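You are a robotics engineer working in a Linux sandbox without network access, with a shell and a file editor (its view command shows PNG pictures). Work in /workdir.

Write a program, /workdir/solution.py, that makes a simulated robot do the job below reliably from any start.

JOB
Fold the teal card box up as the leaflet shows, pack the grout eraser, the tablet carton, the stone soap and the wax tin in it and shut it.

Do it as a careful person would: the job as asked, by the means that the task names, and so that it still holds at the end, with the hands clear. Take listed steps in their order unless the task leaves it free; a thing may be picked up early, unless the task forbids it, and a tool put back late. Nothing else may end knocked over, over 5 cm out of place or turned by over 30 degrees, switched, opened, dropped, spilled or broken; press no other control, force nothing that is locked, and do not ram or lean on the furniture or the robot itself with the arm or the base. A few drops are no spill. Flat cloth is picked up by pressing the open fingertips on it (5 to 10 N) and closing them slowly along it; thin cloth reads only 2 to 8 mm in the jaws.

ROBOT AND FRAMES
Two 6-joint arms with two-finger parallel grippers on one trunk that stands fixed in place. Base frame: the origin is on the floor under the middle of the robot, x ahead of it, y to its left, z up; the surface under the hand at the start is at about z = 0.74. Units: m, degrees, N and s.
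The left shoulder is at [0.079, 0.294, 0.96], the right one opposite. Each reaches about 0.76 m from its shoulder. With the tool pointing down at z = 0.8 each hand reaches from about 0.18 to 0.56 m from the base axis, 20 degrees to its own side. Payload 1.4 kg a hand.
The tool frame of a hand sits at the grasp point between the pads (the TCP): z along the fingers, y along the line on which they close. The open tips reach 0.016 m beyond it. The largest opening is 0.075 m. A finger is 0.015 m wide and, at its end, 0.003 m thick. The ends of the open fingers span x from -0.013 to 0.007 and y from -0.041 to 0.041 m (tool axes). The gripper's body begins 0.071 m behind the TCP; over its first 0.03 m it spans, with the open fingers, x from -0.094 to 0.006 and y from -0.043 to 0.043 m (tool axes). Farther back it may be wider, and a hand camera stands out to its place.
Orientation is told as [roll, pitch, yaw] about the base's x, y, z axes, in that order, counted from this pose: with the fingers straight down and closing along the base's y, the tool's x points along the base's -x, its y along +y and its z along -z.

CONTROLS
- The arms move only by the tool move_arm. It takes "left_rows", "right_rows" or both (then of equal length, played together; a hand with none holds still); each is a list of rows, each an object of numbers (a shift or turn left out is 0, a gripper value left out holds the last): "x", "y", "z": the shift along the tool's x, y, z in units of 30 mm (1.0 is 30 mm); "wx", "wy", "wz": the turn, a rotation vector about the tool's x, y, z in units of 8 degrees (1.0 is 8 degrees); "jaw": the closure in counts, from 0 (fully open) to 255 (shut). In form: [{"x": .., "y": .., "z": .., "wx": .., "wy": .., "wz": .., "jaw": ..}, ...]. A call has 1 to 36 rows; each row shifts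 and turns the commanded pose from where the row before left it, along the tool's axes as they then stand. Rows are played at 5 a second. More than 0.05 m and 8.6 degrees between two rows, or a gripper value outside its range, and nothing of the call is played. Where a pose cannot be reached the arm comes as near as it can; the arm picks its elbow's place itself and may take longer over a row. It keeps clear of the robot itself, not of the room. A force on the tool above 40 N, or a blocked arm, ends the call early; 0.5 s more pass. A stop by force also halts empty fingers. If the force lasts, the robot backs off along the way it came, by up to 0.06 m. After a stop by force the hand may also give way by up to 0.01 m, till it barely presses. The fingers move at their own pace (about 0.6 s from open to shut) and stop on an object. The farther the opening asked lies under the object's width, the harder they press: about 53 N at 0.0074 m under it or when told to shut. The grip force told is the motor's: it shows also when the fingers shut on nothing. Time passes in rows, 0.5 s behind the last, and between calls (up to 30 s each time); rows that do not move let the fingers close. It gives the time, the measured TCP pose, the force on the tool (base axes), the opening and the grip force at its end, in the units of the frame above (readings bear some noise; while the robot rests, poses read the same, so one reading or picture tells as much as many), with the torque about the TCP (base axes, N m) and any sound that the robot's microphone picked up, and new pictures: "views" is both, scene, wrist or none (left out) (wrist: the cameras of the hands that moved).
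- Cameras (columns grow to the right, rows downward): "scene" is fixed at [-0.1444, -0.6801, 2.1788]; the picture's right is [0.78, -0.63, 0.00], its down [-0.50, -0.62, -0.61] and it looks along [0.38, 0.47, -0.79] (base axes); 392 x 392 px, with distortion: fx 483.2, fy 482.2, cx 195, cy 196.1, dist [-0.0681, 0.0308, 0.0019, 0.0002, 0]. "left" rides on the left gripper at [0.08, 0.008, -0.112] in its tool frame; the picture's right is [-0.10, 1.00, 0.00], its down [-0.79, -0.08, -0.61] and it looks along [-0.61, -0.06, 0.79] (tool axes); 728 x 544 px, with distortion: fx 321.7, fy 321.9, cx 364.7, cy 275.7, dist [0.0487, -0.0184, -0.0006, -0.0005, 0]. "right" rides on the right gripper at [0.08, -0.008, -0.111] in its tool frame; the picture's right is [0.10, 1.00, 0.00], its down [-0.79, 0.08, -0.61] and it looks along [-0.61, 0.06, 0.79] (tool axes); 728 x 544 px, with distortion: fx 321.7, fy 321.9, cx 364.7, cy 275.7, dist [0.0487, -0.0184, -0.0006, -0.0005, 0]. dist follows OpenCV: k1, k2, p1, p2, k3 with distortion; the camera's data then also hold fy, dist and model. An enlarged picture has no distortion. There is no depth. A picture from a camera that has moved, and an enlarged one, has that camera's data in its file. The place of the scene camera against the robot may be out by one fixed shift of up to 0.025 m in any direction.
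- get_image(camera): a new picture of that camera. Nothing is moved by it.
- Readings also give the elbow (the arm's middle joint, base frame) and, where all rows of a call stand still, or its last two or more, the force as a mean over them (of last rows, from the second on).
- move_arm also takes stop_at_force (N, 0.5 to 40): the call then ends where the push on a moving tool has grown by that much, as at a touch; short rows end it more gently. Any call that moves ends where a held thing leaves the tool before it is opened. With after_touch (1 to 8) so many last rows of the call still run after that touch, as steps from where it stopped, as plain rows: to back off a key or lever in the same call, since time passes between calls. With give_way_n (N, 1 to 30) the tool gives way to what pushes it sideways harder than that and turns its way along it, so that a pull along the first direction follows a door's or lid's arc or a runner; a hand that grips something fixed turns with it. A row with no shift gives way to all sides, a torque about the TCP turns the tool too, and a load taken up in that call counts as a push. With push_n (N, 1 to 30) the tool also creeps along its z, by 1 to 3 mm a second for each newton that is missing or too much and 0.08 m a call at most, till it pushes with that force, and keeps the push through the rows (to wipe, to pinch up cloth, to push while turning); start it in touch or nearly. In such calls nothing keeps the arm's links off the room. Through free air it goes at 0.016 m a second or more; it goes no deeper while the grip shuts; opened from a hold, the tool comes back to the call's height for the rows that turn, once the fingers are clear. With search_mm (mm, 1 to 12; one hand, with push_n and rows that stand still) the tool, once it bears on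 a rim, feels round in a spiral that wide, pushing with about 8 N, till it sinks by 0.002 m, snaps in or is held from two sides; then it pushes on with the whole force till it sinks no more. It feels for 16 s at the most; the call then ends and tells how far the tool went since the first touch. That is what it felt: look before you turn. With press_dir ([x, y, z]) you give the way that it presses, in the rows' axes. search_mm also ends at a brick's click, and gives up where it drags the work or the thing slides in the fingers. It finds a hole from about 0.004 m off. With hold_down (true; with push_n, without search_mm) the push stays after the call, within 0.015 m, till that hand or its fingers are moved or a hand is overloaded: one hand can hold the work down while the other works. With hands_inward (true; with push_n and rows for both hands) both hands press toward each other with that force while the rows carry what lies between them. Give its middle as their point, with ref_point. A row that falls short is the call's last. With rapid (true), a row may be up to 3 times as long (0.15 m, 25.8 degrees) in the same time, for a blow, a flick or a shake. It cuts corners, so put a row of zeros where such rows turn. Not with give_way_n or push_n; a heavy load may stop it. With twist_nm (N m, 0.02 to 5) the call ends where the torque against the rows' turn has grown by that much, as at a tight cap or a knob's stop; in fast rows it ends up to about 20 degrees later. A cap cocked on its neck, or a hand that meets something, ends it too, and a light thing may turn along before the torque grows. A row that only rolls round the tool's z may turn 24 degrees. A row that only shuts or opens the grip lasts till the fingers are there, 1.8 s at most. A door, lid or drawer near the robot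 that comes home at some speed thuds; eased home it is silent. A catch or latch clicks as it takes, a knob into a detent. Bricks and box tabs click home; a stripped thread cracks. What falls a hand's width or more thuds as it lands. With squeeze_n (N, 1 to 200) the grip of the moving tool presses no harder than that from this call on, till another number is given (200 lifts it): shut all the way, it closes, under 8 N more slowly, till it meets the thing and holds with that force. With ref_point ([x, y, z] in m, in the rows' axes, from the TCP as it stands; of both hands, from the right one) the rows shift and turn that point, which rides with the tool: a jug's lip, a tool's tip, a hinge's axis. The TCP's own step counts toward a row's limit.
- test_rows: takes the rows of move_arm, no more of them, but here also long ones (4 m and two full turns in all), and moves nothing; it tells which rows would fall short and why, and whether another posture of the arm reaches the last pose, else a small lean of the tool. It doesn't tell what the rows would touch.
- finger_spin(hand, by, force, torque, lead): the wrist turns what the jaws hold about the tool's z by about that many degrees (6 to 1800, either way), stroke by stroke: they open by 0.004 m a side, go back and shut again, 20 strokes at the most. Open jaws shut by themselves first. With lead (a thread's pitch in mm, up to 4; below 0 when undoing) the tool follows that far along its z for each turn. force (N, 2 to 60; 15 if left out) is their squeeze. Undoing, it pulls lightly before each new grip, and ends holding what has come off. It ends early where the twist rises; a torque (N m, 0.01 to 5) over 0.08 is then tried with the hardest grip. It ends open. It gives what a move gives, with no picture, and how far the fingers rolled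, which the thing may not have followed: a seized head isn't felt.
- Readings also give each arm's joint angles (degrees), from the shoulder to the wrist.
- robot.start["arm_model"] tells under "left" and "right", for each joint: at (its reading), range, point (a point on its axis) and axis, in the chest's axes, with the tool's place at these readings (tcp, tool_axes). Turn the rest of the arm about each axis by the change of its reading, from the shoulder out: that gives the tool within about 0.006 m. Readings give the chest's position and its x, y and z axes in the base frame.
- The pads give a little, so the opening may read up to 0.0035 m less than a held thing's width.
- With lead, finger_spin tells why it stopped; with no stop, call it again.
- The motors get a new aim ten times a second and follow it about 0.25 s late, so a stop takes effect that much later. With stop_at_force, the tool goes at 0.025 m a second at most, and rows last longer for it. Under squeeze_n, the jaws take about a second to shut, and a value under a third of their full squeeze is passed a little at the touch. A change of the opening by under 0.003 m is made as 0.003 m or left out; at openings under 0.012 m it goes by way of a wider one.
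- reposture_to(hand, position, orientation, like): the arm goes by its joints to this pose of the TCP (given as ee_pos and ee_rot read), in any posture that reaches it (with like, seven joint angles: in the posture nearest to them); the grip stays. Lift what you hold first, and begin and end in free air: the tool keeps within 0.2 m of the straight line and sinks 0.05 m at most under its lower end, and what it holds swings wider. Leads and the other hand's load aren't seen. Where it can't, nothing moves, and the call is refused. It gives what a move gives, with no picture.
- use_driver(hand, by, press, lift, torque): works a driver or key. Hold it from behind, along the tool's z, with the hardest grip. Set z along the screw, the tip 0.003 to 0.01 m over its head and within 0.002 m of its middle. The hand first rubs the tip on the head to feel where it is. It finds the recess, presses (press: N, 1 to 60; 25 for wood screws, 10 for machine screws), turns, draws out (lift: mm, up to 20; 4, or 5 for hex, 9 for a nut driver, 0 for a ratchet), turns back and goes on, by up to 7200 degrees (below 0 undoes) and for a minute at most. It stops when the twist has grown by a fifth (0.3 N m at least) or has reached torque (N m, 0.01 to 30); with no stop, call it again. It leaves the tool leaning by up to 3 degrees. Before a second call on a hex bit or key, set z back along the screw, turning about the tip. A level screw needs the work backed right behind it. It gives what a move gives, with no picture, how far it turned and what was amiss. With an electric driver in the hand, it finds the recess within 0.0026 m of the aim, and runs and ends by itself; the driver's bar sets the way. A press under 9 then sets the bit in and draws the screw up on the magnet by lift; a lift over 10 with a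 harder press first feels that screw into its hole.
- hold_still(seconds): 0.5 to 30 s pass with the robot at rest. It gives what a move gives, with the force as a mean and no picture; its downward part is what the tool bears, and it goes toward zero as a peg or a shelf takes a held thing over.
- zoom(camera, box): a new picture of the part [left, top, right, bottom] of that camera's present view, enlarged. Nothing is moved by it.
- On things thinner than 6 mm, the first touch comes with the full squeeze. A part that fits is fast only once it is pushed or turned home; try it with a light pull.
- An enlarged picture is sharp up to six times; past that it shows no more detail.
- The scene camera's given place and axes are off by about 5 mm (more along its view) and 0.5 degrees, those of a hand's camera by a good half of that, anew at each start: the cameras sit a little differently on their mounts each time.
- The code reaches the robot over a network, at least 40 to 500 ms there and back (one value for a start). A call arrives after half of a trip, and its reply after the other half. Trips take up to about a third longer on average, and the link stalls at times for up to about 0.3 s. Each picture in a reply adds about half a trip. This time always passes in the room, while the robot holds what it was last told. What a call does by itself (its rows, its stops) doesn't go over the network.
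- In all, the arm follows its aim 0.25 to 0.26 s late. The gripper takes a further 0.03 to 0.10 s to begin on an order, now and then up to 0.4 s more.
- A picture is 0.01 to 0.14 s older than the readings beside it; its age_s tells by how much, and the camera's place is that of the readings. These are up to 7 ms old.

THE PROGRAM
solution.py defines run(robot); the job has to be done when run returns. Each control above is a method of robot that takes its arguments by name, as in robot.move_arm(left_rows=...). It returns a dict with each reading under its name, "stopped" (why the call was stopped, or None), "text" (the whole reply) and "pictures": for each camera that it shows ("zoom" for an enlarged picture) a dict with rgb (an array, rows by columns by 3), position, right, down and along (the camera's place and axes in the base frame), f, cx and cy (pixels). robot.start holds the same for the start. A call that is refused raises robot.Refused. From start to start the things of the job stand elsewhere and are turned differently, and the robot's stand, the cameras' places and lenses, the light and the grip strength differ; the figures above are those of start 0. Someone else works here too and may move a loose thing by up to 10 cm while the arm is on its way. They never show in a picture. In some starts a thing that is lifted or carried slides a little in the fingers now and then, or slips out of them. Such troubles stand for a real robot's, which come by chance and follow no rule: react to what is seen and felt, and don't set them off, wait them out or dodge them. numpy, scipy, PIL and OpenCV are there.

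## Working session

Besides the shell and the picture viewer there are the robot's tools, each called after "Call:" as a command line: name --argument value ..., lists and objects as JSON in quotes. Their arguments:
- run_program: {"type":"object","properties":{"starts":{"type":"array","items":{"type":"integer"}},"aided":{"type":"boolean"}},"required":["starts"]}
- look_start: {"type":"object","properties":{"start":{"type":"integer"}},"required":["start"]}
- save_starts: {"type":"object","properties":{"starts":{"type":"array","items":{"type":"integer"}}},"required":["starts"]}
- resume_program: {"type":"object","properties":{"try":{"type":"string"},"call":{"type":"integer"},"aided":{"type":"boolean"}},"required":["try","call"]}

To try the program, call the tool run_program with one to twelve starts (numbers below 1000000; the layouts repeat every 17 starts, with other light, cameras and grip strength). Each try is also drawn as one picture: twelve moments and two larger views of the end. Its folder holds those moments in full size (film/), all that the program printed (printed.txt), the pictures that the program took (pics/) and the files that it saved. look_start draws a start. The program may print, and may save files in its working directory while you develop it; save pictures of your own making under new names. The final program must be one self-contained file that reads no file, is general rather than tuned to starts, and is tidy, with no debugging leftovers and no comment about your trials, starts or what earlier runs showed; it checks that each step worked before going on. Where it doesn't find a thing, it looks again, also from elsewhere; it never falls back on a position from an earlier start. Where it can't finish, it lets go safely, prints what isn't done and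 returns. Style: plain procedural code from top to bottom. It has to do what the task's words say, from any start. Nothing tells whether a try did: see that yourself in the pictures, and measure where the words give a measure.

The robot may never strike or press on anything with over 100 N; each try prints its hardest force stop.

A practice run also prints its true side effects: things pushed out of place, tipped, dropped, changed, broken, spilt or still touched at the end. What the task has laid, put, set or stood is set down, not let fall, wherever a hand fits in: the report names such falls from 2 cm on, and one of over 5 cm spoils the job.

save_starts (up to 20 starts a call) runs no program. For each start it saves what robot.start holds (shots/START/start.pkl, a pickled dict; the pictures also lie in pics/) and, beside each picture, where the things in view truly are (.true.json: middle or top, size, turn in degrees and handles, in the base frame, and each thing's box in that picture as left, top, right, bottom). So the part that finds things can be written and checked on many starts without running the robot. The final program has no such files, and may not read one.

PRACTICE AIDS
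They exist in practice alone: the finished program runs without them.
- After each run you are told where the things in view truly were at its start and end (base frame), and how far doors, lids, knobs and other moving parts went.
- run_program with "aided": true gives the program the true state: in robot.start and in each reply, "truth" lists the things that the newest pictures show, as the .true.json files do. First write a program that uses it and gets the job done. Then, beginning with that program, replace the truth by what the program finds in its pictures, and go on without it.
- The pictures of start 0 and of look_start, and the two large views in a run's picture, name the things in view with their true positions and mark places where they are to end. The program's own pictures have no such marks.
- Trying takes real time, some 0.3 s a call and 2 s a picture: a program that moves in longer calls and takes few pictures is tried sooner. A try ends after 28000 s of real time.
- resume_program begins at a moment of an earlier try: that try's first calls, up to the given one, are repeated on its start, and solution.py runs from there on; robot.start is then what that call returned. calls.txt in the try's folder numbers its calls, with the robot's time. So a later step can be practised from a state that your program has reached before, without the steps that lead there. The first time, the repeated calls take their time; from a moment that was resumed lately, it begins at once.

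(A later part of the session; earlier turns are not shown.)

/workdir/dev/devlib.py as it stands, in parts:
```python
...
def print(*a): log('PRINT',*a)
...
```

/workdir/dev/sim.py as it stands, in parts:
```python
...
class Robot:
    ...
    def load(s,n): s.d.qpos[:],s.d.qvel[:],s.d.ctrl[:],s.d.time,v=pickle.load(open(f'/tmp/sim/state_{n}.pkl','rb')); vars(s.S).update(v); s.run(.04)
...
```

```bash
cd /workdir && for s in 56 59 66; do echo == $s; sed -n '/^CKPT close_back/,/^CKPT shape_lid/p' runs/049_start$s/log.txt | grep -vE "no posture" | head -${N:-27} | sed -E 's/ r\[[^]]*\]//; s/ z0 t0//' | cut -c1-190; done; ls runs/049_start61 runs/049_start61/pics | head -60
```

```text
== 56
CKPT close_back 239 t 580.0 real 1336
241 take l [86 0 28] e[-5 1 -5] F[0 0 0] w2 g60 | box -6,-2,-0 z1 t0 back:37 top:84 | 
242 shift_box l [-50 85 28] e[-4 -1 -1] F[1 -2 -2] w2 g60 | box -54,170,-92 z3 t1 back:37 top:84 | 
243 let_go l [86 0 93] e[1 0 1] F[0 0 -2] w36 g0 | box 0,-7,-0 back:36 top:84 | 
  SURVEY [302. 299.] -90 box 0,-7,-0 back:36 top:84 | err -0.5,1.2,-0.4  sh 0.60 t 598.3 n 247
249 bend l [-65 195 10] e[4 0 2] F[0 -1 6] w2 g60 | box -10,11,-1 z36 t33 back:33 wing-:156 top:84 | 
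251 bend l [-79 123 141] e[3 -1 0] F[0 2 0] w30 g0 | box -6,-8,-1 back:33 wing-:94 top:84 | 
  SURVEY [293. 304.] -91 box -6,-8,-1 back:33 wing-:94 top:84 | err -1.3,-1.1,-0.6  sh 0.55 t 642.2 n 255
257 bend l [65 195 10] e[1 0 1] F[1 -2 4] w2 g24 | box 7,13,0 z36 t32 back:32 wing-:94 wing+:155 top:84 | 
259 bend l [79 133 138] e[-1 1 -1] F[0 2 0] w30 g0 | box 2,-7,0 back:33 wing-:94 wing+:93 top:84 | 
  SURVEY [287. 301.] -90 box 2,-7,0 back:33 wing-:94 wing+:93 top:84 | err 0.5,-0.7,-0.3  sh 0.62 t 690.1 n 263
  SURVEY [287. 301.] -90 box 0,-1,-0 back:33 wing-:94 wing+:93 top:84 | err 0.2,-0.7,-0.3  sh 0.48 t 696.0 n 267
  SURVEY [287. 301.] -90 box 0,-1,-0 back:33 wing-:94 wing+:93 top:84 | err 0.5,-0.9,-0.3  sh 0.46 t 701.6 n 271
  SURVEY [287. 301.] -90 box 0,-1,-0 back:33 wing-:94 wing+:93 top:84 | err 0.2,-0.7,-0.3  sh 0.52 t 707.3 n 275
  SURVEY [287. 301.] -90 box 0,-1,-0 back:33 wing-:94 wing+:93 top:84 | err -0.0,-0.6,-0.2  sh 0.52 t 713.0 n 279
  SURVEY [287. 301.] -90 box -0,-1,-0 back:33 wing-:94 wing+:93 top:84 | err 0.2,-0.3,-0.3  sh 0.47 t 718.7 n 283
  SURVEY [287. 301.] -90 box 0,-0,-0 back:33 wing-:94 wing+:93 top:84 | err 0.2,-1.0,-0.3  sh 0.51 t 724.5 n 287
  SURVEY [287. 301.] -90 box 0,-1,-0 back:33 wing-:94 wing+:93 top:84 | err 0.2,-0.6,-0.3  sh 0.51 t 730.1 n 291
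  SURVEY [287. 301.] -90 box 0,-1,-0 back:33 wing-:94 wing+:93 top:84 | err 0.2,-0.8,-0.4  sh 0.48 t 735.7 n 295
  SURVEY [287. 301.] -90 box 0,-1,-0 back:33 wing-:94 wing+:93 top:84 | err 0.2,-0.5,-0.4  sh 0.53 t 741.5 n 299
  SURVEY [287. 301.] -90 box 0,-1,-0 back:33 wing-:94 wing+:93 top:84 | err -0.2,-0.2,-0.2  sh 0.51 t 747.2 n 303
  SURVEY [287. 301.] -90 box -0,-0,-0 back:33 wing-:94 wing+:93 top:84 | err 0.2,-0.5,-0.4  sh 0.49 t 752.9 n 307
  SURVEY [287. 301.] -90 box 0,-0,-0 back:33 wing-:94 wing+:93 top:84 | err 0.3,-0.6,-0.2  sh 0.47 t 758.4 n 311
  SURVEY [287. 301.] -90 box 0,-1,-0 back:33 wing-:94 wing+:93 top:84 | err 0.5,-0.7,-0.3  sh 0.45 t 764.1 n 315
  SURVEY [287. 301.] -90 box 0,-1,-0 back:33 wing-:94 wing+:93 top:84 | err -0.0,-0.5,-0.4  sh 0.45 t 769.8 n 319
  SURVEY [287. 301.] -90 box -0,-1,-0 back:33 wing-:94 wing+:93 top:84 | err 0.2,-0.7,-0.3  sh 0.48 t 775.7 n 323
  SURVEY [287. 301.] -90 box 0,-1,-0 back:33 wing-:94 wing+:93 top:84 | err 0.2,-0.6,-0.3  sh 0.51 t 781.2 n 327
== 59
CKPT close_back 229 t 563.4 real 1346
231 take l [86 0 28] e[-3 3 -3] F[0 0 3] w2 g60 | box -4,-0,-0 back:36 inner:98 top:82 | 
232 shift_box l [-53 87 28] e[-2 4 -1] F[3 -1 -3] w2 g60 | box -60,178,-91 z2 t1 back:36 inner:98 top:82 | 
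233 let_go l [86 0 93] e[-3 1 0] F[0 0 -1] w36 g0 | box -4,-7,-1 back:36 inner:98 top:82 | 
  SURVEY [304. 301.] -91 box -4,-7,-1 back:36 inner:98 top:82 | err -0.2,1.6,-0.5  sh 0.58 t 582.0 n 237
239 bend l [-65 195 10] e[-1 -1 1] F[1 -1 5] w2 g14 | box -11,11,-2 z36 t32 back:32 inner:98? wing-:156 top:82 | 
241 bend l [-79 125 140] e[-1 0 -1] F[0 3 0] w30 g0 | box -4,-6,-1 back:33 inner:98? wing-:93 top:82 | 
  SURVEY [296. 305.] -91 box -4,-6,-1 back:33 inner:98? wing-:93 top:82 | err -0.5,1.0,0.2  sh 0.60 t 630.0 n 245
247 bend l [65 195 10] e[0 -4 -1] F[1 -1 4] w2 g40 | box 7,8,2 z35 t31 back:31 inner:98? wing-:93 wing+:155 top:82? | 
249 bend l [79 133 137] e[-3 0 -1] F[0 2 0] w30 g0 | box 4,-4,1 back:32 inner:98? wing-:93 wing+:93 top:82 | 
  SURVEY [291. 301.] -90 box 4,-4,1 back:32 inner:98? wing-:93 wing+:93 top:82 | err 0.8,0.4,-0.1  sh 0.59 t 677.8 n 253
  SURVEY [291. 301.] -90 box 1,0,-0 back:32 inner:98? wing-:93 wing+:93 top:82 | err -0.5,1.0,0.2  sh 0.59 t 683.8 n 257
  SURVEY [291. 301.] -90 box -0,1,0 back:32 inner:98? wing-:93 wing+:93 top:82 | err 0.6,-0.1,0.2  sh 0.54 t 689.5 n 261
  SURVEY [291. 301.] -90 box 1,-0,0 back:32 inner:98? wing-:93 wing+:93 top:82 | err 0.3,0.6,0.2  sh 0.59 t 695.2 n 265
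  SURVEY [291. 301.] -90 box 0,1,0 back:32 inner:98? wing-:93 wing+:93 top:82 | err 0.6,-0.5,0.2  sh 0.58 t 700.8 n 269
  SURVEY [291. 301.] -90 box 1,-0,0 back:32 inner:98? wing-:93 wing+:93 top:82 | err 0.3,1.2,0.4  sh 0.55 t 706.5 n 273
  SURVEY [291. 301.] -90 box 0,1,0 back:32 inner:98? wing-:93 wing+:93 top:82 | err 0.0,-0.7,0.3  sh 0.55 t 712.3 n 277
  SURVEY [291. 301.] -90 box 0,-1,0 back:32 inner:98? wing-:93 wing+:93 top:82 | err -0.1,0.9,0.1  sh 0.59 t 718.0 n 281
  SURVEY [291. 301.] -90 box -0,1,0 back:32 inner:98? wing-:93 wing+:93 top:82 | err -0.0,-0.2,0.1  sh 0.51 t 723.9 n 285
  SURVEY [291. 301.] -90 box -0,-0,0 back:32 inner:98? wing-:93 wing+:93 top:82 | err 0.7,0.7,0.3  sh 0.58 t 729.4 n 289
  SURVEY [291. 301.] -90 box 1,1,0 back:32 inner:98? wing-:93 wing+:93 top:82 | err 0.1,-0.3,0.1  sh 0.59 t 735.1 n 293
  SURVEY [291. 301.] -90 box 0,-0,0 back:32 inner:98? wing-:93 wing+:93 top:82 | err -0.1,0.4,0.2  sh 0.57 t 740.7 n 297
  SURVEY [291. 301.] -90 box -0,0,0 back:32 inner:98? wing-:93 wing+:93 top:82 | err 0.1,0.7,0.1  sh 0.59 t 746.2 n 301
  SURVEY [291. 301.] -90 box 0,1,0 back:32 inner:98? wing-:93 wing+:93 top:82 | err 0.4,0.9,0.2  sh 0.56 t 752.2 n 305
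  SURVEY [291. 301.] -90 box 0,1,0 back:32 inner:98? wing-:93 wing+:93 top:82 | err 1.0,-0.4,0.2  sh 0.52 t 758.0 n 309
  SURVEY [291. 301.] -90 box 1,-0,0 back:32 inner:98? wing-:93 wing+:93 top:82 | err 0.0,0.6,0.2  sh 0.62 t 763.6 n 313
  SURVEY [291. 301.] -90 box 0,1,0 back:32 inner:98? wing-:93 wing+:93 top:82 | err 0.9,-0.4,0.2  sh 0.59 t 769.1 n 317
== 66
CKPT close_back 218 t 520.2 real 1186
220 take l [-86 0 28] e[-2 4 -9] F[1 0 1] w2 g52 | box -1,-0,-0 z1 t0 back:37 top:84 | 
221 shift_box l [-96 249 28] e[3 3 -3] F[-1 -1 0] w2 g52 | box -84,165,-81 z4 t1 back:37 top:84 | 
222 let_go l [-87 0 93] e[-3 1 0] F[0 0 -2] w36 g0 | box -2,-0,-1 back:36 top:84 | 
  SURVEY [307. 302.] -91 box -2,-0,-1 back:36 top:84 | err -0.2,0.8,-0.8  sh 0.56 t 538.4 n 226
   TEXT stopped in row 9 (left hand): the held thing left the tool; the commanded pose is now the measured one
228 bend l [-65 195 10] e[-31 -29 78] F[0 1 -1] w8 g10 | box 14,4,1 z4 t2 back:35 wing-:15 top:84 | 
PRINT Trouble with folding a wing: stopped in row 9 (left hand): the held thing left the tool; the commanded pose is now the measured one.
229 back_off l [-96 166 87] e[1 -1 0] F[0 -1 0] w36 g0 | box 16,3,2 back:36 wing-:2 top:84 | 
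230 back_off l [-96 166 99] e[1 0 0] F[0 1 -1] w36 g1 | box 17,3,2 z2 t1 back:37 wing-:2 top:84 | 
231 back_off l [-122 146 112] e[-1 -1 1] F[2 -1 0] w36 g0 | box 16,-0,3 back:37 wing-:2 top:84 | 
232 back_off l [-122 146 172] e[-1 0 1] F[-1 0 -2] w36 g0 | box 16,-0,3 back:37 wing-:2 top:84 | 
  SURVEY [306. 286.] -87 box 16,-0,3 back:37 wing-:2 top:84 | err -0.9,1.0,-0.5  sh 0.60 t 553.8 n 236
   TEXT stopped in row 9 (left hand): the held thing left the tool; the commanded pose is now the measured one
238 bend l [-65 195 10] e[-31 -33 81] F[0 0 0] w10 g2 | box 12,-3,1 z7 t4 back:36 wing-:5 top:84 | 
PRINT Trouble with folding a wing: stopped in row 9 (left hand): the held thing left the tool; the commanded pose is now the measured one.
239 back_off l [-96 162 90] e[0 0 0] F[1 1 0] w39 g0 | box 13,-2,0 back:36 wing-:4 top:84 | 
240 back_off l [-96 162 102] e[1 0 -1] F[0 0 -2] w39 g0 | box 13,-1,0 z2 t1 back:37 wing-:4 top:84 | 
241 back_off l [-122 142 114] e[0 0 1] F[4 -2 1] w39 g0 | box 14,-2,0 back:37 wing-:4 top:84 | 
242 back_off l [-122 142 174] e[1 -1 0] F[0 0 -1] w39 g0 | box 14,-2,0 back:37 wing-:4 top:84 | 
  SURVEY [304. 271.] -86 box 14,-2,0 back:37 wing-:4 top:84 | err -0.9,1.1,-0.3  sh 0.61 t 569.4 n 246
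248 bend l [-65 195 10] e[-2 -3 -1] F[-1 -4 5] w2 g38 | box -7,11,-1 z36 t32 back:32 wing-:156 top:84? | 
250 bend l [-79 122 142] e[1 3 2] F[1 2 -1] w30 g0 | box -3,2,-1 back:32 wing-:93 top:84 | 
  SURVEY [305. 273.] -87 box -3,2,-1 back:32 wing-:93 top:84 | err -0.3,2.8,-0.4  sh 0.49 t 617.7 n 254
   TEXT stopped in row 9 (left hand): the held thing left the tool; the commanded pose is now the measured one
256 bend l [65 195 10] e[30 -24 69] F[3 2 0] w13 g1 | box -12,4,-2 z5 t3 back:33 wing-:93 wing+:4 top:84? | 
PRINT Trouble with folding a wing: stopped in row 9 (left hand): the held thing left the tool; the commanded pose is now the measured one.
runs/049_start61:
calls.txt
film
film.png
pics
printed.txt
shots.pkl
solution.py
watchdog.txt

runs/049_start61/pics:
000_left.json
000_left.png
000_right.json
000_right.png
000_scene.json
000_scene.png
004_right.json
004_right.png
006_right.json
006_right.png
008_right.json
008_right.png
010_right.json
010_right.png
013_right.json
013_right.png
015_right.json
015_right.png
017_right.json
017_right.png
021_left.json
021_left.png
023_left.json
023_left.png
026_left.json
026_left.png
028_left.json
028_left.png
030_left.json
030_left.png
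033_left.json
033_left.png
035_left.json
035_left.png
037_scene.json
037_scene.png
039_right.json
039_right.png
042_right.json
042_right.png
044_right.json
044_right.png
046_right.json
046_right.png
049_right.json
049_right.png
051_right.json
051_right.png
053_right.json
```

```bash
cd /workdir && c(){ sed -E 's/ r\[[^]]*\]//; s/ z0 t0//; s/ (side|fe|be).:-?[0-9]+\??//g' | cut -c1-${1:-170}; }; echo == 54; sed -n '/start_front/,$p' runs/049_start54/log.txt | grep -A200 SURVEY | c | head -48; for s in 51 63; do echo == $s; grep -B6 -A7 "can't reach" runs/049_start$s/log.txt | c | head -34; done
```

```text
== 54
  SURVEY [408. 254.] 1 box -2,4,1 z1 t0 front:40 | err 0.1,0.6,0.4  sh 0.76 t 458.6 n 204
206 take l [-89 0 28] e[-3 1 -4] F[0 0 2] w2 g55 | box -3,1,0 z1 t0 front:40 | 
207 shift_box l [-148 -104 28] e[1 1 -2] F[-1 2 0] w2 g56 | box -59,-122,-12 z1 t1 front:40 | 
208 let_go l [-94 0 93] e[2 1 -1] F[-2 0 -2] w36 g0 | box 2,2,1 z1 t0 front:40 | 
  SURVEY [350. 131.] -11 box 2,2,1 z1 t0 front:40 | err 1.0,-1.0,0.0  sh 0.74 t 474.5 n 212
214 hold_down l [0 24 3] e[-3 3 -1] F[3 0 13] w0 g43 | box 1,-2,0 front:40 | 
216 lock_front r [10 -34 32] e[-1 -4 -12] F[-1 -1 4] w46 g1 | box 1,-1,0 inner:34 top:99 | 
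217 insist r [10 -36 22] e[-1 -4 -16] F[-1 -3 6] w34 g2 | box 1,-1,0 inner:48 top:98 | 
218 insist r [10 -43 15] e[-1 -4 -13] F[-2 -5 6] w26 g9 | box 1,-1,0 inner:60 top:98 | 
219 lock_front r [10 -63 14] e[0 -4 -10] F[3 3 -2] w8 g37 | box 1,-1,0 inner:110 top:70 | 
220 lock_front r [10 -63 10] e[-1 -5 -10] F[1 1 18] w8 g37 | box 1,-1,0 inner:110 top:70 | 
221 lock_front r [9 -67 64] e[5 -2 0] F[-2 -4 -1] w44 g0 | box 1,-1,0 inner:108 top:70 | 
222 lock_front r [9 -67 58] e[3 -2 1] F[0 -2 1] w0 g43 | box 1,-1,0 inner:108 top:70 | 
227 lock_front r [9 -67 48] e[0 -1 -1] F[1 0 15] w0 g43 | box 1,-1,0 inner:108 top:70 | 
229 lift_off r [9 -67 90] e[1 0 -2] F[1 -1 -1] w0 g43 | box 1,-1,0 inner:108 top:70 | 
231 lift_off l [0 24 90] e[0 0 3] F[0 0 -1] w0 g43 | box 1,-1,0 z1 t0 front:51 inner:63 top:52 | 
  SURVEY [350. 131.] -11 box 1,-1,0 z1 t0 front:51 inner:63 top:52 | err 1.3,0.3,-0.2 fe++12 fe-+15 sh 0.63 t 513.1 n 235
237 hold_down l [0 24 3] e[-3 2 -1] F[1 -2 12] w0 g42 | box 1,0,-0 front:51 inner:63 top:52 | 
   TEXT stopped in row 15 (right hand): the held thing left the tool; the commanded pose is now the measured one
239 lock_front r [10 -34 32] e[-5 -10 -3] F[0 0 1] w46 g2 | box 1,0,-0 z1 t0 front:54 inner:75 top:48 | 
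PRINT Trouble with locking the front wall: stopped in row 15 (right hand): the held thing left the tool; the commanded pose is now the measured one.
240 back_off r [5 -65 21] e[0 0 0] F[-2 -2 0] w74 g0 | box 1,0,-0 z1 t0 front:51 inner:63 top:48 | 
241 back_off r [5 -65 33] e[0 -2 -5] F[1 1 -2] w74 g0 | box 1,0,-0 z1 t0 front:51 inner:63 top:48 | 
242 back_off r [6 -77 65] e[-1 -1 -4] F[2 3 -1] w74 g0 | box 1,0,-0 z1 t0 front:51 inner:63 top:48 | 
243 back_off r [6 -77 125] e[0 1 -2] F[0 0 -1] w74 g0 | box 1,0,-0 z1 t0 front:51 inner:63 top:48 | 
244 back_off l [-3 23 6] e[0 1 -1] F[0 -1 0] w0 g43 | box 1,0,-0 z1 t0 front:51 inner:63 top:48 | 
245 back_off l [-3 23 18] e[-1 1 -3] F[0 0 -2] w0 g43 | box 1,0,-0 z1 t0 front:51 inner:63 top:48 | 
246 back_off l [-3 44 46] e[0 2 -3] F[0 -1 -1] w0 g43 | box 1,0,-0 z1 t0 front:51 inner:63 top:48 | 
247 back_off l [-3 44 106] e[-1 1 -3] F[1 -1 -1] w0 g42 | box 1,0,-0 z1 t0 front:51 inner:63 top:48 | 
  SURVEY [350. 131.] -11 box 1,0,-0 z1 t0 front:51 inner:63 top:48 | err 0.7,-1.1,0.0 fe++12 fe-+5 sh 0.55 t 541.2 n 252
254 hold_down l [0 24 3] e[-4 4 -1] F[1 -1 12] w0 g42 | box 1,-1,0 front:51 inner:63 top:48 | 
   TEXT stopped in row 15 (right hand): the held thing left the tool; the commanded pose is now the measured one
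256 lock_front r [10 -34 32] e[-5 -8 -3] F[0 0 0] w44 g4 | box 0,1,0 z1 t0 front:58 inner:84 top:39 | 
PRINT Trouble with locking the front wall: stopped in row 15 (right hand): the held thing left the tool; the commanded pose is now the measured one.
257 back_off r [5 -63 21] e[1 0 -1] F[0 -2 0] w72 g0 | box 0,1,0 z1 t0 front:51 inner:63 top:41 | 
258 back_off r [5 -63 33] e[1 -2 -4] F[0 1 -1] w72 g0 | box 0,1,0 z1 t0 front:51 inner:63 top:41 | 
259 back_off r [6 -76 66] e[-1 0 -4] F[2 3 -1] w72 g0 | box 0,1,0 z1 t0 front:51 inner:63 top:41 | 
260 back_off r [6 -76 126] e[0 0 -4] F[0 0 -2] w72 g0 | box 0,1,0 z1 t0 front:51 inner:63 top:41 | 
261 back_off l [-5 24 7] e[0 2 -2] F[-1 0 0] w0 g42 | box 0,1,0 z1 t0 front:51 inner:63 top:41 | 
262 back_off l [-5 24 19] e[1 3 -4] F[0 0 -2] w0 g42 | box 0,1,0 z1 t0 front:51 inner:63 top:41 | 
263 back_off l [-5 46 46] e[2 2 -5] F[1 0 -1] w0 g42 | box 0,1,0 z1 t0 front:51 inner:63 top:41 | 
264 back_off l [-5 46 106] e[1 2 -4] F[-1 1 -2] w0 g42 | box 0,1,0 z1 t0 front:51 inner:63 top:41 | 
  SURVEY [350. 133.] -11 box 0,1,0 z1 t0 front:51 inner:63 top:41 | err 3.0,0.1,0.9 front+10 top-10 sh 0.64 t 569.1 n 269
271 hold_down l [0 24 3] e[-3 5 -1] F[-1 -2 14] w0 g42 | box 3,-1,1 front:51 inner:63 top:41? | 
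273 lock_front r [10 -34 32] e[-4 -13 -9] F[-3 -6 11] w46 g4 | box 3,-1,1 front:51 inner:76 top:47 | 
274 insist r [10 -36 22] e[-4 -11 -1] F[-3 -10 11] w41 g55 | box 3,0,1 z1 t1 front:65 inner:111 top:9 | 
275 insist r [10 -43 15] e[-3 -3 17] F[-5 -16 16] w41 g55 | box 4,1,2 z8 t7 back:7 front:66 inner:112 top:8 | 
276 insist r [10 -43 15] e[-3 -3 14] F[-1 -10 20] w41 g55 | box 5,1,2 z7 t6 back:6 front:67 inner:111 top:8 | 
== 51
144 lock_front r [10 -63 10] e[-1 -2 -10] F[2 1 17] w9 g10 | box -1,-2,-0 inner:107 top:73 | 
145 lock_front r [9 -64 64] e[3 -2 2] F[1 -1 0] w44 g0 | box -1,-2,-0 inner:104 top:75 | 
146 lock_front r [9 -64 58] e[3 -1 5] F[0 0 1] w0 g38 | box -1,-2,-0 inner:103 top:76 | 
   TEXT heard: click, click
151 lock_front r [9 -64 48] e[1 0 -2] F[-2 -3 14] w0 g38 | box -1,-2,-0 top:82 | 
152 lift_off r [9 -64 90] e[1 0 -44] F[0 -4 15] w0 g38 | box -1,-2,-0 top:82 | 
PRINT Trouble with locking the front wall: the right hand can't reach.
153 back_off l [0 24 3] e[-4 -2 2] F[-1 -1 -1] w0 g40 | box -1,-2,-0 top:82 | 
154 back_off l [0 24 15] e[-5 -2 -1] F[2 0 -1] w0 g40 | box -1,-2,-0 top:82 | 
155 back_off l [0 46 42] e[1 0 -1] F[0 -1 -1] w0 g40 | box -1,-2,-0 top:82 | 
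156 back_off l [0 46 102] e[1 0 0] F[0 -1 0] w0 g40 | box -1,-2,-0 top:82 | 
157 back_off r [9 -64 48] e[0 2 2] F[2 3 1] w0 g38 | box -1,-2,-0 top:82 | 
158 back_off r [9 -64 60] e[-1 0 -3] F[-1 -2 0] w0 g38 | box -1,-2,-0 z1 t0 top:82 | 
158 back_off r [10 -64 95] e[-1 0 -38] F[-1 -2 0] w0 g38 | box -1,-2,-0 z1 t0 top:82 | 
== 63
205 insist r [10 -36 22] e[-2 -1 -15] F[-3 -2 5] w32 g2 | box -1,-1,-0 inner:51 top:98 | 
206 insist r [10 -43 15] e[-2 0 -12] F[3 -1 7] w25 g18 | box -1,-1,-0 inner:62 | 
207 lock_front r [10 -63 14] e[-1 0 -9] F[6 3 -1] w8 g38 | box -1,-1,-0 inner:109 top:71 | 
208 lock_front r [10 -63 10] e[-2 -2 -8] F[2 1 17] w8 g38 | box -1,-1,-0 inner:109 top:71 | 
209 lock_front r [8 -64 64] e[14 8 -2] F[-2 -1 1] w44 g0 | box -1,-1,-0 inner:104 top:75 | 
209 lock_front r [8 -64 58] e[14 8 4] F[-2 -1 1] w44 g0 | box -1,-1,-0 inner:104 top:75 | 
PRINT Trouble with locking the front wall: the right hand can't reach.
210 back_off r [19 -55 62] e[2 0 1] F[1 -1 0] w71 g0 | box -1,-1,-0 inner:103 top:76 | 
211 back_off r [19 -55 74] e[11 5 -12] F[2 1 0] w71 g0 | box -1,-1,-0 inner:103 top:76 | 
211 back_off r [18 -57 109] e[12 7 -47] F[2 1 0] w71 g0 | box -1,-1,-0 inner:103 top:76 | 
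211 back_off r [18 -57 169] e[12 7 -107] F[2 1 0] w71 g0 | box -1,-1,-0 inner:103 top:76 | 
212 back_off l [0 24 3] e[-3 -1 3] F[0 1 0] w0 g42 | box -1,-1,-0 inner:103 top:76 | 
213 back_off l [0 24 15] e[-4 1 0] F[0 0 -2] w0 g43 | box -1,-1,-0 inner:103 top:76 | 
214 back_off l [0 46 42] e[1 -2 1] F[0 -1 -1] w0 g42 | box -1,-1,-0 inner:103 top:76 | 
--
225 insist r [10 -36 22] e[-9 -12 -16] F[-4 -4 6] w34 g0 | box 0,-3,-0 inner:100 top:79 | 
226 insist r [10 -43 15] e[-8 -11 -12] F[-5 -6 8] w24 g0 | box 0,-3,-0 inner:100 top:79 | 
   TEXT heard: click, click
227 lock_front r [10 -63 14] e[-7 -2 -9] F[4 3 -2] w8 g56 | box 0,-3,-0 inner:101 top:80 | 
228 lock_front r [10 -63 10] e[-8 -3 -8] F[0 -1 17] w9 g12 | box 0,-3,-0 inner:101 top:80 | 
228 lock_front r [2 -65 64] e[0 -1 -62] F[0 -1 17] w9 g12 | box 0,-3,-0 inner:101 top:80 | 
PRINT Trouble with locking the front wall: the right hand can't reach.
229 back_off r [10 -63 10] e[-7 -14 -4] F[5 1 2] w37 g0 | box 0,-3,-0 inner:101 top:80 | 
230 back_off r [10 -63 22] e[0 -8 -1] F[4 2 -1] w37 g0 | box 0,-3,-0 inner:99 top:80 | 
231 back_off r [10 -63 57] e[-1 -7 -11] F[0 -1 -1] w37 g0 | box 0,-3,-0 inner:99 top:80 | 
231 back_off r [10 -63 117] e[-1 -7 -71] F[0 -1 -1] w37 g0 | box 0,-3,-0 inner:99 top:80 | 
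232 back_off l [0 24 3] e[-1 0 3] F[1 0 0] w0 g43 | box -1,-2,-0 inner:99 top:80 | 
233 back_off l [0 24 15] e[-3 1 0] F[2 0 -2] w0 g43 | box -1,-2,-0 inner:99 top:80 | 
234 back_off l [0 46 42] e[2 -1 1] F[0 -1 -1] w0 g42 | box -1,-2,-0 inner:99 top:80 | 
```

```bash
cd /workdir && python3 - <<'EOF'
import cv2,glob,numpy as np
F=sorted(glob.glob('runs/049_start61/pics/*.png'))
print(len(F)); 
ims=[]
for f in F[:20]:
    im=cv2.resize(cv2.imread(f),(320,240)); cv2.putText(im,f.split('/')[-1],(3,15),0,.5,(0,0,255),1); ims.append(im)
cv2.imwrite('dev/o2.png',np.vstack([np.hstack(ims[i:i+5]) for i in range(0,20,5)]))
EOF
sed -n '1,/^GOODS/p' src/c_vision.py
```

```text
34


# ---------------------------------------------------------------- pictures

def camera_pose(picture):
    R = Rotation.from_matrix(np.array([picture[k] for k in ("right", "down", "along")]).T).as_matrix()
    return pose(R, np.array(picture["position"]) * 1000)


def project(picture, points):
    """Pixels of points given in the camera's frame, and whether each is in the picture."""
    depth = np.maximum(points[..., 2], 10.0)
    x, y = points[..., 0] / depth, points[..., 1] / depth
    k1, k2, p1, p2, _ = picture.get("dist", np.zeros(5))
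    r = np.minimum(x * x + y * y, 2.6)
    s = 1 + k1 * r + k2 * r * r
    u = picture["f"] * (x * s + 2 * p1 * x * y + p2 * (r + 2 * x * x)) + picture["cx"]
    v = picture.get("fy", picture["f"]) * (y * s + p1 * (r + 2 * y * y) + 2 * p2 * x * y) + picture["cy"]
    rows, columns = picture["rgb"].shape[:2]
    return np.stack([u, v], -1), (depth > 20) & (u > 3) & (v > 3) & (u < columns - 4) & (v < rows - 4)


def sample(image, pixels, order=1):
    return map_coordinates(image, [pixels[..., 1], pixels[..., 0]], order=order, mode="nearest")


def make_shot(picture, camera):
    """A picture with its colour maps; `view` takes points from the base frame to the camera's."""
    rgb = cv2.GaussianBlur(picture["rgb"].astype(np.float32), (0, 0), 0.8)
    colour, light = rgb[..., 1:].mean(-1) - rgb[..., 0], rgb.mean(-1)
    teal, hsv = colour / (light + 8), cv2.cvtColor(rgb / 255, cv2.COLOR_RGB2HSV)
    dark = cv2.morphologyEx(((hsv[..., 1] * light / (light + 8) < 0.3) & (light < 50)).astype(np.uint8), cv2.MORPH_OPEN, np.ones((5, 5)))
    hidden = cv2.dilate(dark, np.ones((7, 7)))
    card = np.clip((teal - 0.28) / 0.12, -1, 1)
    seams = cv2.GaussianBlur(cv2.morphologyEx(card, cv2.MORPH_BLACKHAT, np.ones((9, 9))) * (1 - hidden), (0, 0), 2)
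    card = np.minimum(card, np.where(abs(hsv[..., 0] - 182) < 26, 1, 0)) * (1 - dark)
    return SimpleNamespace(picture=picture, view=inverse(camera), colour=colour, light=light, teal=teal, hsv=hsv,
                           dark=dark, hidden=hidden, seams=seams, card=card[::2, ::2].astype(np.float32))


def silhouette(shot, polygons, shrink):
    """The part of the picture, shrunk by a whole factor, that polygons in the base frame cover."""
    pixels = project(shot.picture, apply(shot.view, np.vstack(polygons)))[0] * 16 / shrink
    mask = np.zeros(shot.light[::shrink, ::shrink].shape, np.uint8)
    for polygon in np.split(pixels.astype(np.int32), np.cumsum([len(p) for p in polygons])[:-1]):
        cv2.fillPoly(mask, [polygon], 1, shift=4)
    return mask


def covered(evidence, mask):
    return cv2.mean(evidence, mask)[0] * cv2.countNonZero(mask)


def climb(score, state, moves, scales):
    """Better a state by each of the moves, either way, at ever smaller scales."""
    best = score(state)
    for scale, change in product(scales, moves):
        for sign in (1, -1):
            for _ in range(8):
                trial = state | {key: state[key] + sign * scale * by for key, by in change.items()}
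                value = score(trial)
                if value <= best:
                    break
                state, best = trial, value
    return state


def place_of(state):
    return on_table(state["x"], state["y"], state["yaw"])


def state_of(T):
    return {"x": T[0, 3], "y": T[1, 3], "yaw": yaw_of(T)}


def search_place(score, state, reach, swing, spacing=40):
    """The best place for a thing within this reach and swing of where the state has it."""
    shifts, swings = np.arange(-reach, reach + 1, spacing), np.arange(-swing, swing + 1, 20)
    seeds = [state | {"x": state["x"] + dx, "y": state["y"] + dy, "yaw": state["yaw"] + by}
             for dx, dy, by in product(shifts, shifts, swings)]
    seeds = [state] + sorted(seeds, key=score)[-1 - len(swings) // 2:]
    return max((climb(score, seed, SLIDES, spacing / vec(3, 6, 12)) for seed in seeds), key=score)


def find_edges(shot, points, outward, along, width):
    """For model edge points in the camera's frame: the card's edge nearest to each across its line."""
    pixels, ok = project(shot.picture, points)
    tangent = project(shot.picture, points + 0.1 * along)[0] - pixels
    normal = tangent[:, ::-1] * (1, -1) / (np.linalg.norm(tangent, axis=1)[:, None] + 1e-9)
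    normal *= np.sign(((project(shot.picture, points + 0.1 * outward)[0] - pixels) * normal).sum(1))[:, None]
    offsets = np.arange(-width - 2, width + 2.1, 0.5)
    line = pixels[:, None] + normal[:, None] * offsets[:, None]
    profile = sample(shot.colour, line) if width < 10 else 150 * np.clip(sample(shot.teal, line), 0.15, 0.5)
    drop, offsets = (profile[:, :-4] - profile[:, 4:]) * (1 - sample(shot.hidden, line, 0)[:, 2:-2]), offsets[2:-2]
    best = (drop * np.exp(-0.35 * (offsets / width) ** 2))[:, 1:-1].argmax(1) + 1
    a, b, c = (drop[np.arange(len(best)), best + k] for k in (-1, 0, 1))
    ok &= (b > 8) & (a > 0) & (c > 0) & (b >= a) & (b >= c)
    shift = offsets[best] + 0.25 * (a - c) / np.minimum(a - 2 * b + c, -1e-6)
    return pixels + normal * shift[:, None], normal, ok


# ---------------------------------------------------------------- finding the box

SLIDES = [{"x": 1}, {"y": 1}, {"yaw": 0.4}]
CHAINS = {"front": ("front", "top"), "inner": ("top", "inner"), "back": ("back", "lid")}


def box_score(shots, state):
    """How well the box, placed and folded so, explains the teal in the pictures and the ears' cut edges."""
    place = place_of(state)
    poses = {name: place @ T for name, T in panel_poses(state).items()}
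    polygons = [apply(poses[name], panel.corners) for name, panel in PANELS.items()]
    tops = [apply(poses[name], PANELS[name].top) for name in PANELS if "ear" in name and state["side" + name[-1]] > 45]
    total = 0
    for shot in shots:
        total += covered(shot.card, silhouette(shot, polygons, 2))
        if tops:
            pixels, seen = project(shot.picture, apply(shot.view, tops))
            total += 10 * (sample(shot.seams, pixels) * seen).sum()
    return total


def visible_edges(shot, state):
    """The points of the panels' rims that should show as an edge of the teal: their panels, places and directions."""
    poses = np.array([place_of(state) @ T for T in panel_poses(state).values()])
    eyes = np.array([inverse(shot.view @ T)[:3, 3] for T in poses])
    spots = RIMS.points + np.outer(eyes[RIMS.panel, 2] > CARD / 2, CARD * Z)
    T = shot.view @ poses[RIMS.panel]
    points, outward, along = (np.einsum("nij,nj->ni", T[:, :3, :3], v) for v in (spots, RIMS.outward, cross(RIMS.outward, Z)))
    points += T[:, :3, 3]
    pixels, seen = project(shot.picture, points)
    normal = project(shot.picture, points + 0.1 * along)[0] - pixels
    normal = normal[:, ::-1] * (1, -1) / (np.linalg.norm(normal, axis=1)[:, None] + 1e-9)
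    normal *= np.sign(((project(shot.picture, points + 0.1 * outward)[0] - pixels) * normal).sum(1))[:, None]
    mask = silhouette(shot, [apply(T, panel.corners) for T, panel in zip(poses, PANELS.values())], 1)
    facing = RIMS.cut & ((outward * points).sum(1) < -0.45 * np.linalg.norm(points, axis=1))
    seen &= (facing | (sample(mask, pixels + 3 * normal, 0) == 0)) & (sample(shot.hidden, pixels, 0) == 0)
    for i, (T, eye, panel) in enumerate(zip(poses, eyes, PANELS.values())):
        rays = apply(inverse(shot.view @ T), points) - eye
        share = (CARD / 2 - eye[2]) / rays[:, 2]
        seen &= (RIMS.panel == i) | (share < 0) | (share > 0.99) | ~within(panel.outline, eye + share[:, None] * rays)
    return RIMS.panel[seen], spots[seen], points[seen], outward[seen], along[seen]


def refine_box(shots, state, slack):
    """Fit the state's values, each with its slack, to the edges; gives it and the share of edges that agree."""
    keys, start, aims = list(slack), state, np.zeros((len(shots), 3))
    spread = np.r_[list(slack.values()), np.full(aims.size, 0.15)]
    x = np.zeros(len(spread))

    def changed(x):
        return start | {key: start[key] + by for key, by in zip(keys, x)}

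    for width in (9, 6, 4, 3):
        matches, expected = [], 0
        for shot in shots:
            panels, spots, *edges = visible_edges(shot, changed(x))
            found, normal, ok = find_edges(shot, *edges, width)
            matches.append((shot, panels[ok], spots[ok], found[ok], normal[ok]))
            expected += len(ok)

        def misses(x):
            poses, out = place_of(changed(x)) @ np.array(list(panel_poses(changed(x)).values())), [x / spread]
            for (shot, panels, spots, found, normal), aim in zip(matches, x[len(keys):].reshape(-1, 3)):
                T = (pose(turn(aim)) @ shot.view @ poses)[panels]
                pixels = project(shot.picture, np.einsum("nij,nj->ni", T[:, :3, :3], spots) + T[:, :3, 3])[0]
                out.append(((pixels - found) * normal).sum(1) / 2)
            return np.concatenate(out)

        fit = least_squares(misses, x, loss="cauchy", f_scale=width / 6, x_scale=spread, max_nfev=6)
        x = fit.x
    return changed(x), (abs(fit.fun[len(x):]) < 1).sum() / (expected + 20)


def fit_box(shots, state, worked, live, reach, swing):
    """The box's place and folds: those just worked on may be at any angle, the live ones near where they were."""
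    def score(trial):
        return box_score(shots, trial) - sum(abs(trial[name] - state[name]) * (0.1 if name in worked else 2) for name in live)

    def unfold(best):
        for _ in range(2):
            for name in worked:
                group = CHAINS.get(name, (name,))
                angles = np.arange(-24, 135, 4) if len(group) == 1 else np.arange(0, 101, 14)
                best = max([best] + [best | dict(zip(group, values)) for values in product(angles, repeat=len(group))], key=score)
            best = climb(score, best, SLIDES + bends, (6, 3))
        return best

    bends = [{name: 1} for name in live] + [{name: 1, child: -1} for name in live for child in live if PANELS[child].parent == name]
    starts = [state] + [search_place(score, start, reach, swing) for start in (state, state | dict.fromkeys(worked, 90))]
    best = climb(score, max(map(unfold, starts), key=score), SLIDES + bends, (2,))
    return refine_box(shots, best, dict.fromkeys(("x", "y", "yaw"), 10) | {name: 10 if name in worked else 3 for name in live})


def fit_blank(shot, view):
    """Refine the flat blank's pose in the camera's frame; gives it, its weight matrix and the points that agree."""
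    points, outward = blank_rim()
    for width in (30, 20, 12, 6, 4, 3, 3):
        out = outward @ view[:3, :3].T
        found, normal, ok = find_edges(shot, apply(view, points), out, cross(out, view[:3, 2]), width)
        if ok.sum() < 40:
            return view, None, 0

        def misses(x):
            pixels = project(shot.picture, apply(nudge(x) @ view, points[ok]))[0]
            return np.r_[((pixels - found[ok]) * normal[ok]).sum(1), x / (3, 3, 3, 10, 10, 10) * width / 4]

        fit = least_squares(misses, np.zeros(6), loss="cauchy", f_scale=max(width / 8, 0.4))
        view = nudge(fit.x) @ view
    spread = np.linalg.inv(fit.jac.T @ fit.jac) * 2.0 + np.diag(vec(0.1, 0.1, 0.1, 0.4, 0.4, 0.4) ** 2)
    return view, np.linalg.cholesky(np.linalg.inv(spread)).T, (abs(fit.fun[:-6]) < 1).sum()


def camera_at(hand, q):
    arm = world.arms[hand]
    return chain(arm, q)[0] @ arm.camera


def calibrate(sightings):
    """Fit the joints' offsets, the cameras' seats and the blank's place to the sightings; tells whether they agree."""
    box, prior = world.box, np.r_[ERROR_SPREAD, ERROR_SPREAD, 30, 100, 100]

    def misses(x):
        for hand, errors in zip(HANDS, (x[:17], x[17:34])):
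            set_errors(world.arms[hand], USUAL_ERRORS + errors)
        world.box = box @ nudge((0, 0, *x[34:], 0))
        out = []
        for hand, q, view, weight in sightings:
            error = inverse(camera_at(hand, q)) @ world.box @ inverse(view)
            out.append(weight @ np.r_[np.degrees(cv2.Rodrigues(error[:3, :3])[0].ravel()), error[:3, 3]])
        return np.concatenate(out + [x / prior])

    x = np.zeros(37)
    for loss in ("soft_l1", "cauchy"):
        x = least_squares(misses, x, loss=loss, f_scale=2.5, x_scale=prior).x
    left_over = abs(misses(x))
    return left_over[-37:].max() < 6 and (left_over[:-37].reshape(-1, 6).max(1) > 8).sum() <= 2


# ---------------------------------------------------------------- finding the goods

GOODS = {"tablet carton": SimpleNamespace(size=(66, 42, 19), hue=132, slot=(-36, 25)),
```

View /workdir/dev/o2.png

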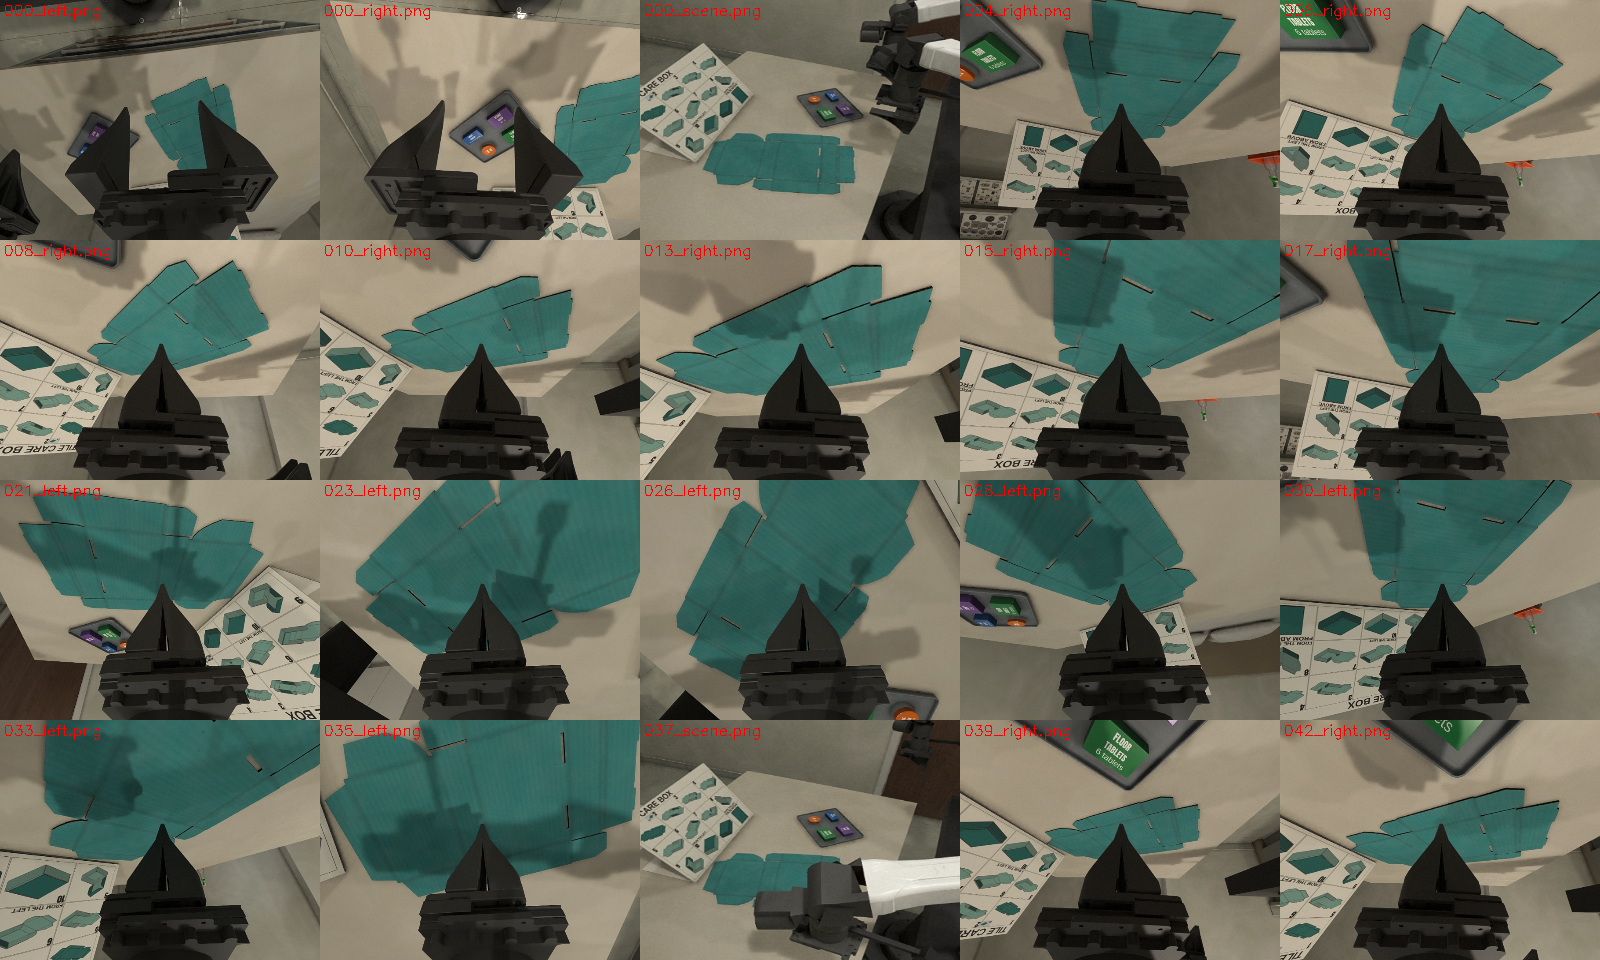

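```bash
cd /workdir && cat dev/shots.py | head -40; cat runs/049_start61/calls.txt | head -8 | cut -c1-200; ls shots | head -40
```

```text
import json,pickle,glob,os,cv2,numpy as np
def load(run):
    out=[]
    for d in sorted(glob.glob(f'/workdir/runs/{run}')):
        if not os.path.exists(d+'/shots.pkl'): continue
        J=[(p,json.load(open(p))['position']) for p in sorted(glob.glob(d+'/pics/*.json')) if 'true' not in p and '/000_' not in p]
        with open(d+'/shots.pkl','rb') as f:
            while True:
                try: s=pickle.load(f)
                except EOFError: break
                s['dir']=d; k=next((i for i,(p,x) in enumerate(J) if np.abs(np.subtract(x,s['position'])).max()<2e-4),None)
                if k is not None: s['file']=J[k][0][:-4]+'png'; J=J[k+1:]; out.append(s)
    return out
def montage(ims,c,name,scale=1):
    ims=[cv2.resize(i,None,fx=scale,fy=scale,interpolation=cv2.INTER_AREA) for i in ims]; ims+= [ims[0]*0]*(-len(ims)%c)
    cv2.imwrite(name,np.vstack([np.hstack(ims[i:i+c]) for i in range(0,len(ims),c)]))
1 4.5 s move_arm
2 7.0 s move_arm
3 7.0 s get_image
4 8.4 s move_arm
5 8.5 s get_image
6 9.9 s move_arm
7 9.9 s get_image
8 11.3 s move_arm
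0
1
10
11
12
13
14
15
16
2
3
4
5
6
7
8
9
```

```bash
cd /workdir && head -30 dev/cal4.py | cut -c1-220; python3 -c "
import json;print(json.load(open('runs/049_start61/pics/004_right.json')))"
```

```text
exec(open('dev/cal1.py').read().split("if __name__")[0])
def design2(d,kind):
    J=np.vstack([d['A'].T,np.cross(d['A'],d['p0']-d['P']).T]); cols=[J]; pri=list(np.radians([.8,.7,.7,2,2,2.5]))
    cols.append(np.kron(np.eye(2),d['R0'])); pri+=[np.radians(0.25)]*3+[0.0025]*3
    r=d['p0']-d['P'][0]; X=np.array([np.cross(e,r) for e in np.eye(3)]).T
    cols.append(np.block([[np.eye(3),np.zeros((3,3))],[X,np.eye(3)]])); pri+=[np.radians(0.5)]*2+[1e-6]+[0.003]*3
    G=[(J*d['tau'])[:,1:5],(J*np.tanh(d['tau']/0.1))[:,3:],J*np.sign(d['dq'])]; gp=[0.01]*4+[0.005]*3+[0.005]*6
    if 'L' in kind:
        for a,b in((1,2),(2,3),(3,4)): v=d['P'][b]-d['P'][a]; G.append(np.r_[0,0,0,v/np.linalg.norm(v)][:,None]); gp+=[0.005]
    if 'Q' in kind: G.append(J*(d['q']-D0['q'])); gp+=[0.02]*6
    return np.hstack(cols),np.array(pri),np.hstack(G),np.array(gp)
D0=D[(6,'left')][0]
for kind in['','L','Q','LQ']:
    rows=[];ys=[];n=18
    for i,(key,L) in enumerate(D.items()):
        for d in L:
            f=d['f']; X,pri,G,gp=design2(d,kind); y=np.r_[np.radians(logr(f['B']@f['Rc']@d['R0'].T)),f['B']@f['pc']+f['C']-d['p0']]
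            # move reference to the box centre distance to weigh by fit covariance
            A=np.zeros((6,n*6)); A[:,i*n:(i+1)*n]=X
            T=np.block([[(f['B']@f['Rc']).T,np.zeros((3,3))],[np.zeros((3,3)),f['B'].T]]); C=np.linalg.inv(f['inf']['H'])*2+np.diag([np.radians(.08)]*3+[.0003]*3)**2
            Wt=np.linalg.cholesky(np.linalg.inv(C)).T@T
            rows.append(Wt@np.hstack([A,G])); ys.append(Wt@y)
    A=np.vstack(rows); y=np.concatenate(ys); P=np.r_[np.tile(pri,6),gp]; M=np.vstack([A,np.diag(1/P)])
    x=np.linalg.lstsq(M,np.r_[y,0*P],rcond=None)[0]; sd=np.sqrt(np.diag(np.linalg.inv(M.T@M)))
    print(kind,'chi',(y-A@x).std(),'flex',x[108:112]*1e3,sd[108:112]*1e3,'back',np.degrees(x[112:115]),'dir',np.degrees(x[115:121]),'rest',x[121:]*1e3,sd[121:]*1e3)
    if kind in('','LQ'):
      for i,key in enumerate(D): v=x[i*n:i*n+n]; print('  ',key,np.degrees(v[:6]),np.degrees(v[6:9]),v[9:12]*1e3,np.degrees(v[12:14]),v[15:]*1e3)
{'position': [0.2822, 0.0551, 0.9298], 'right': [-0.4001, 0.9135, -0.0731], 'down': [0.3417, 0.2228, 0.913], 'along': [0.8504, 0.3403, -0.4012], 'f': 321.7, 'cx': 364.7, 'cy': 275.7, 'fy': 321.9, 'dist': [0.0487, -0.0184, -0.0006, -0.0005, 0], 'model': 'radial', 'age_s': 0.028}
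```

Call:
save_starts --starts '[61,54]'

```text
shots/61: start.pkl, pics/000_scene.true.json, pics/000_right.true.json, pics/000_left.true.json
shots/54: start.pkl, pics/000_scene.true.json, pics/000_right.true.json, pics/000_left.true.json
```

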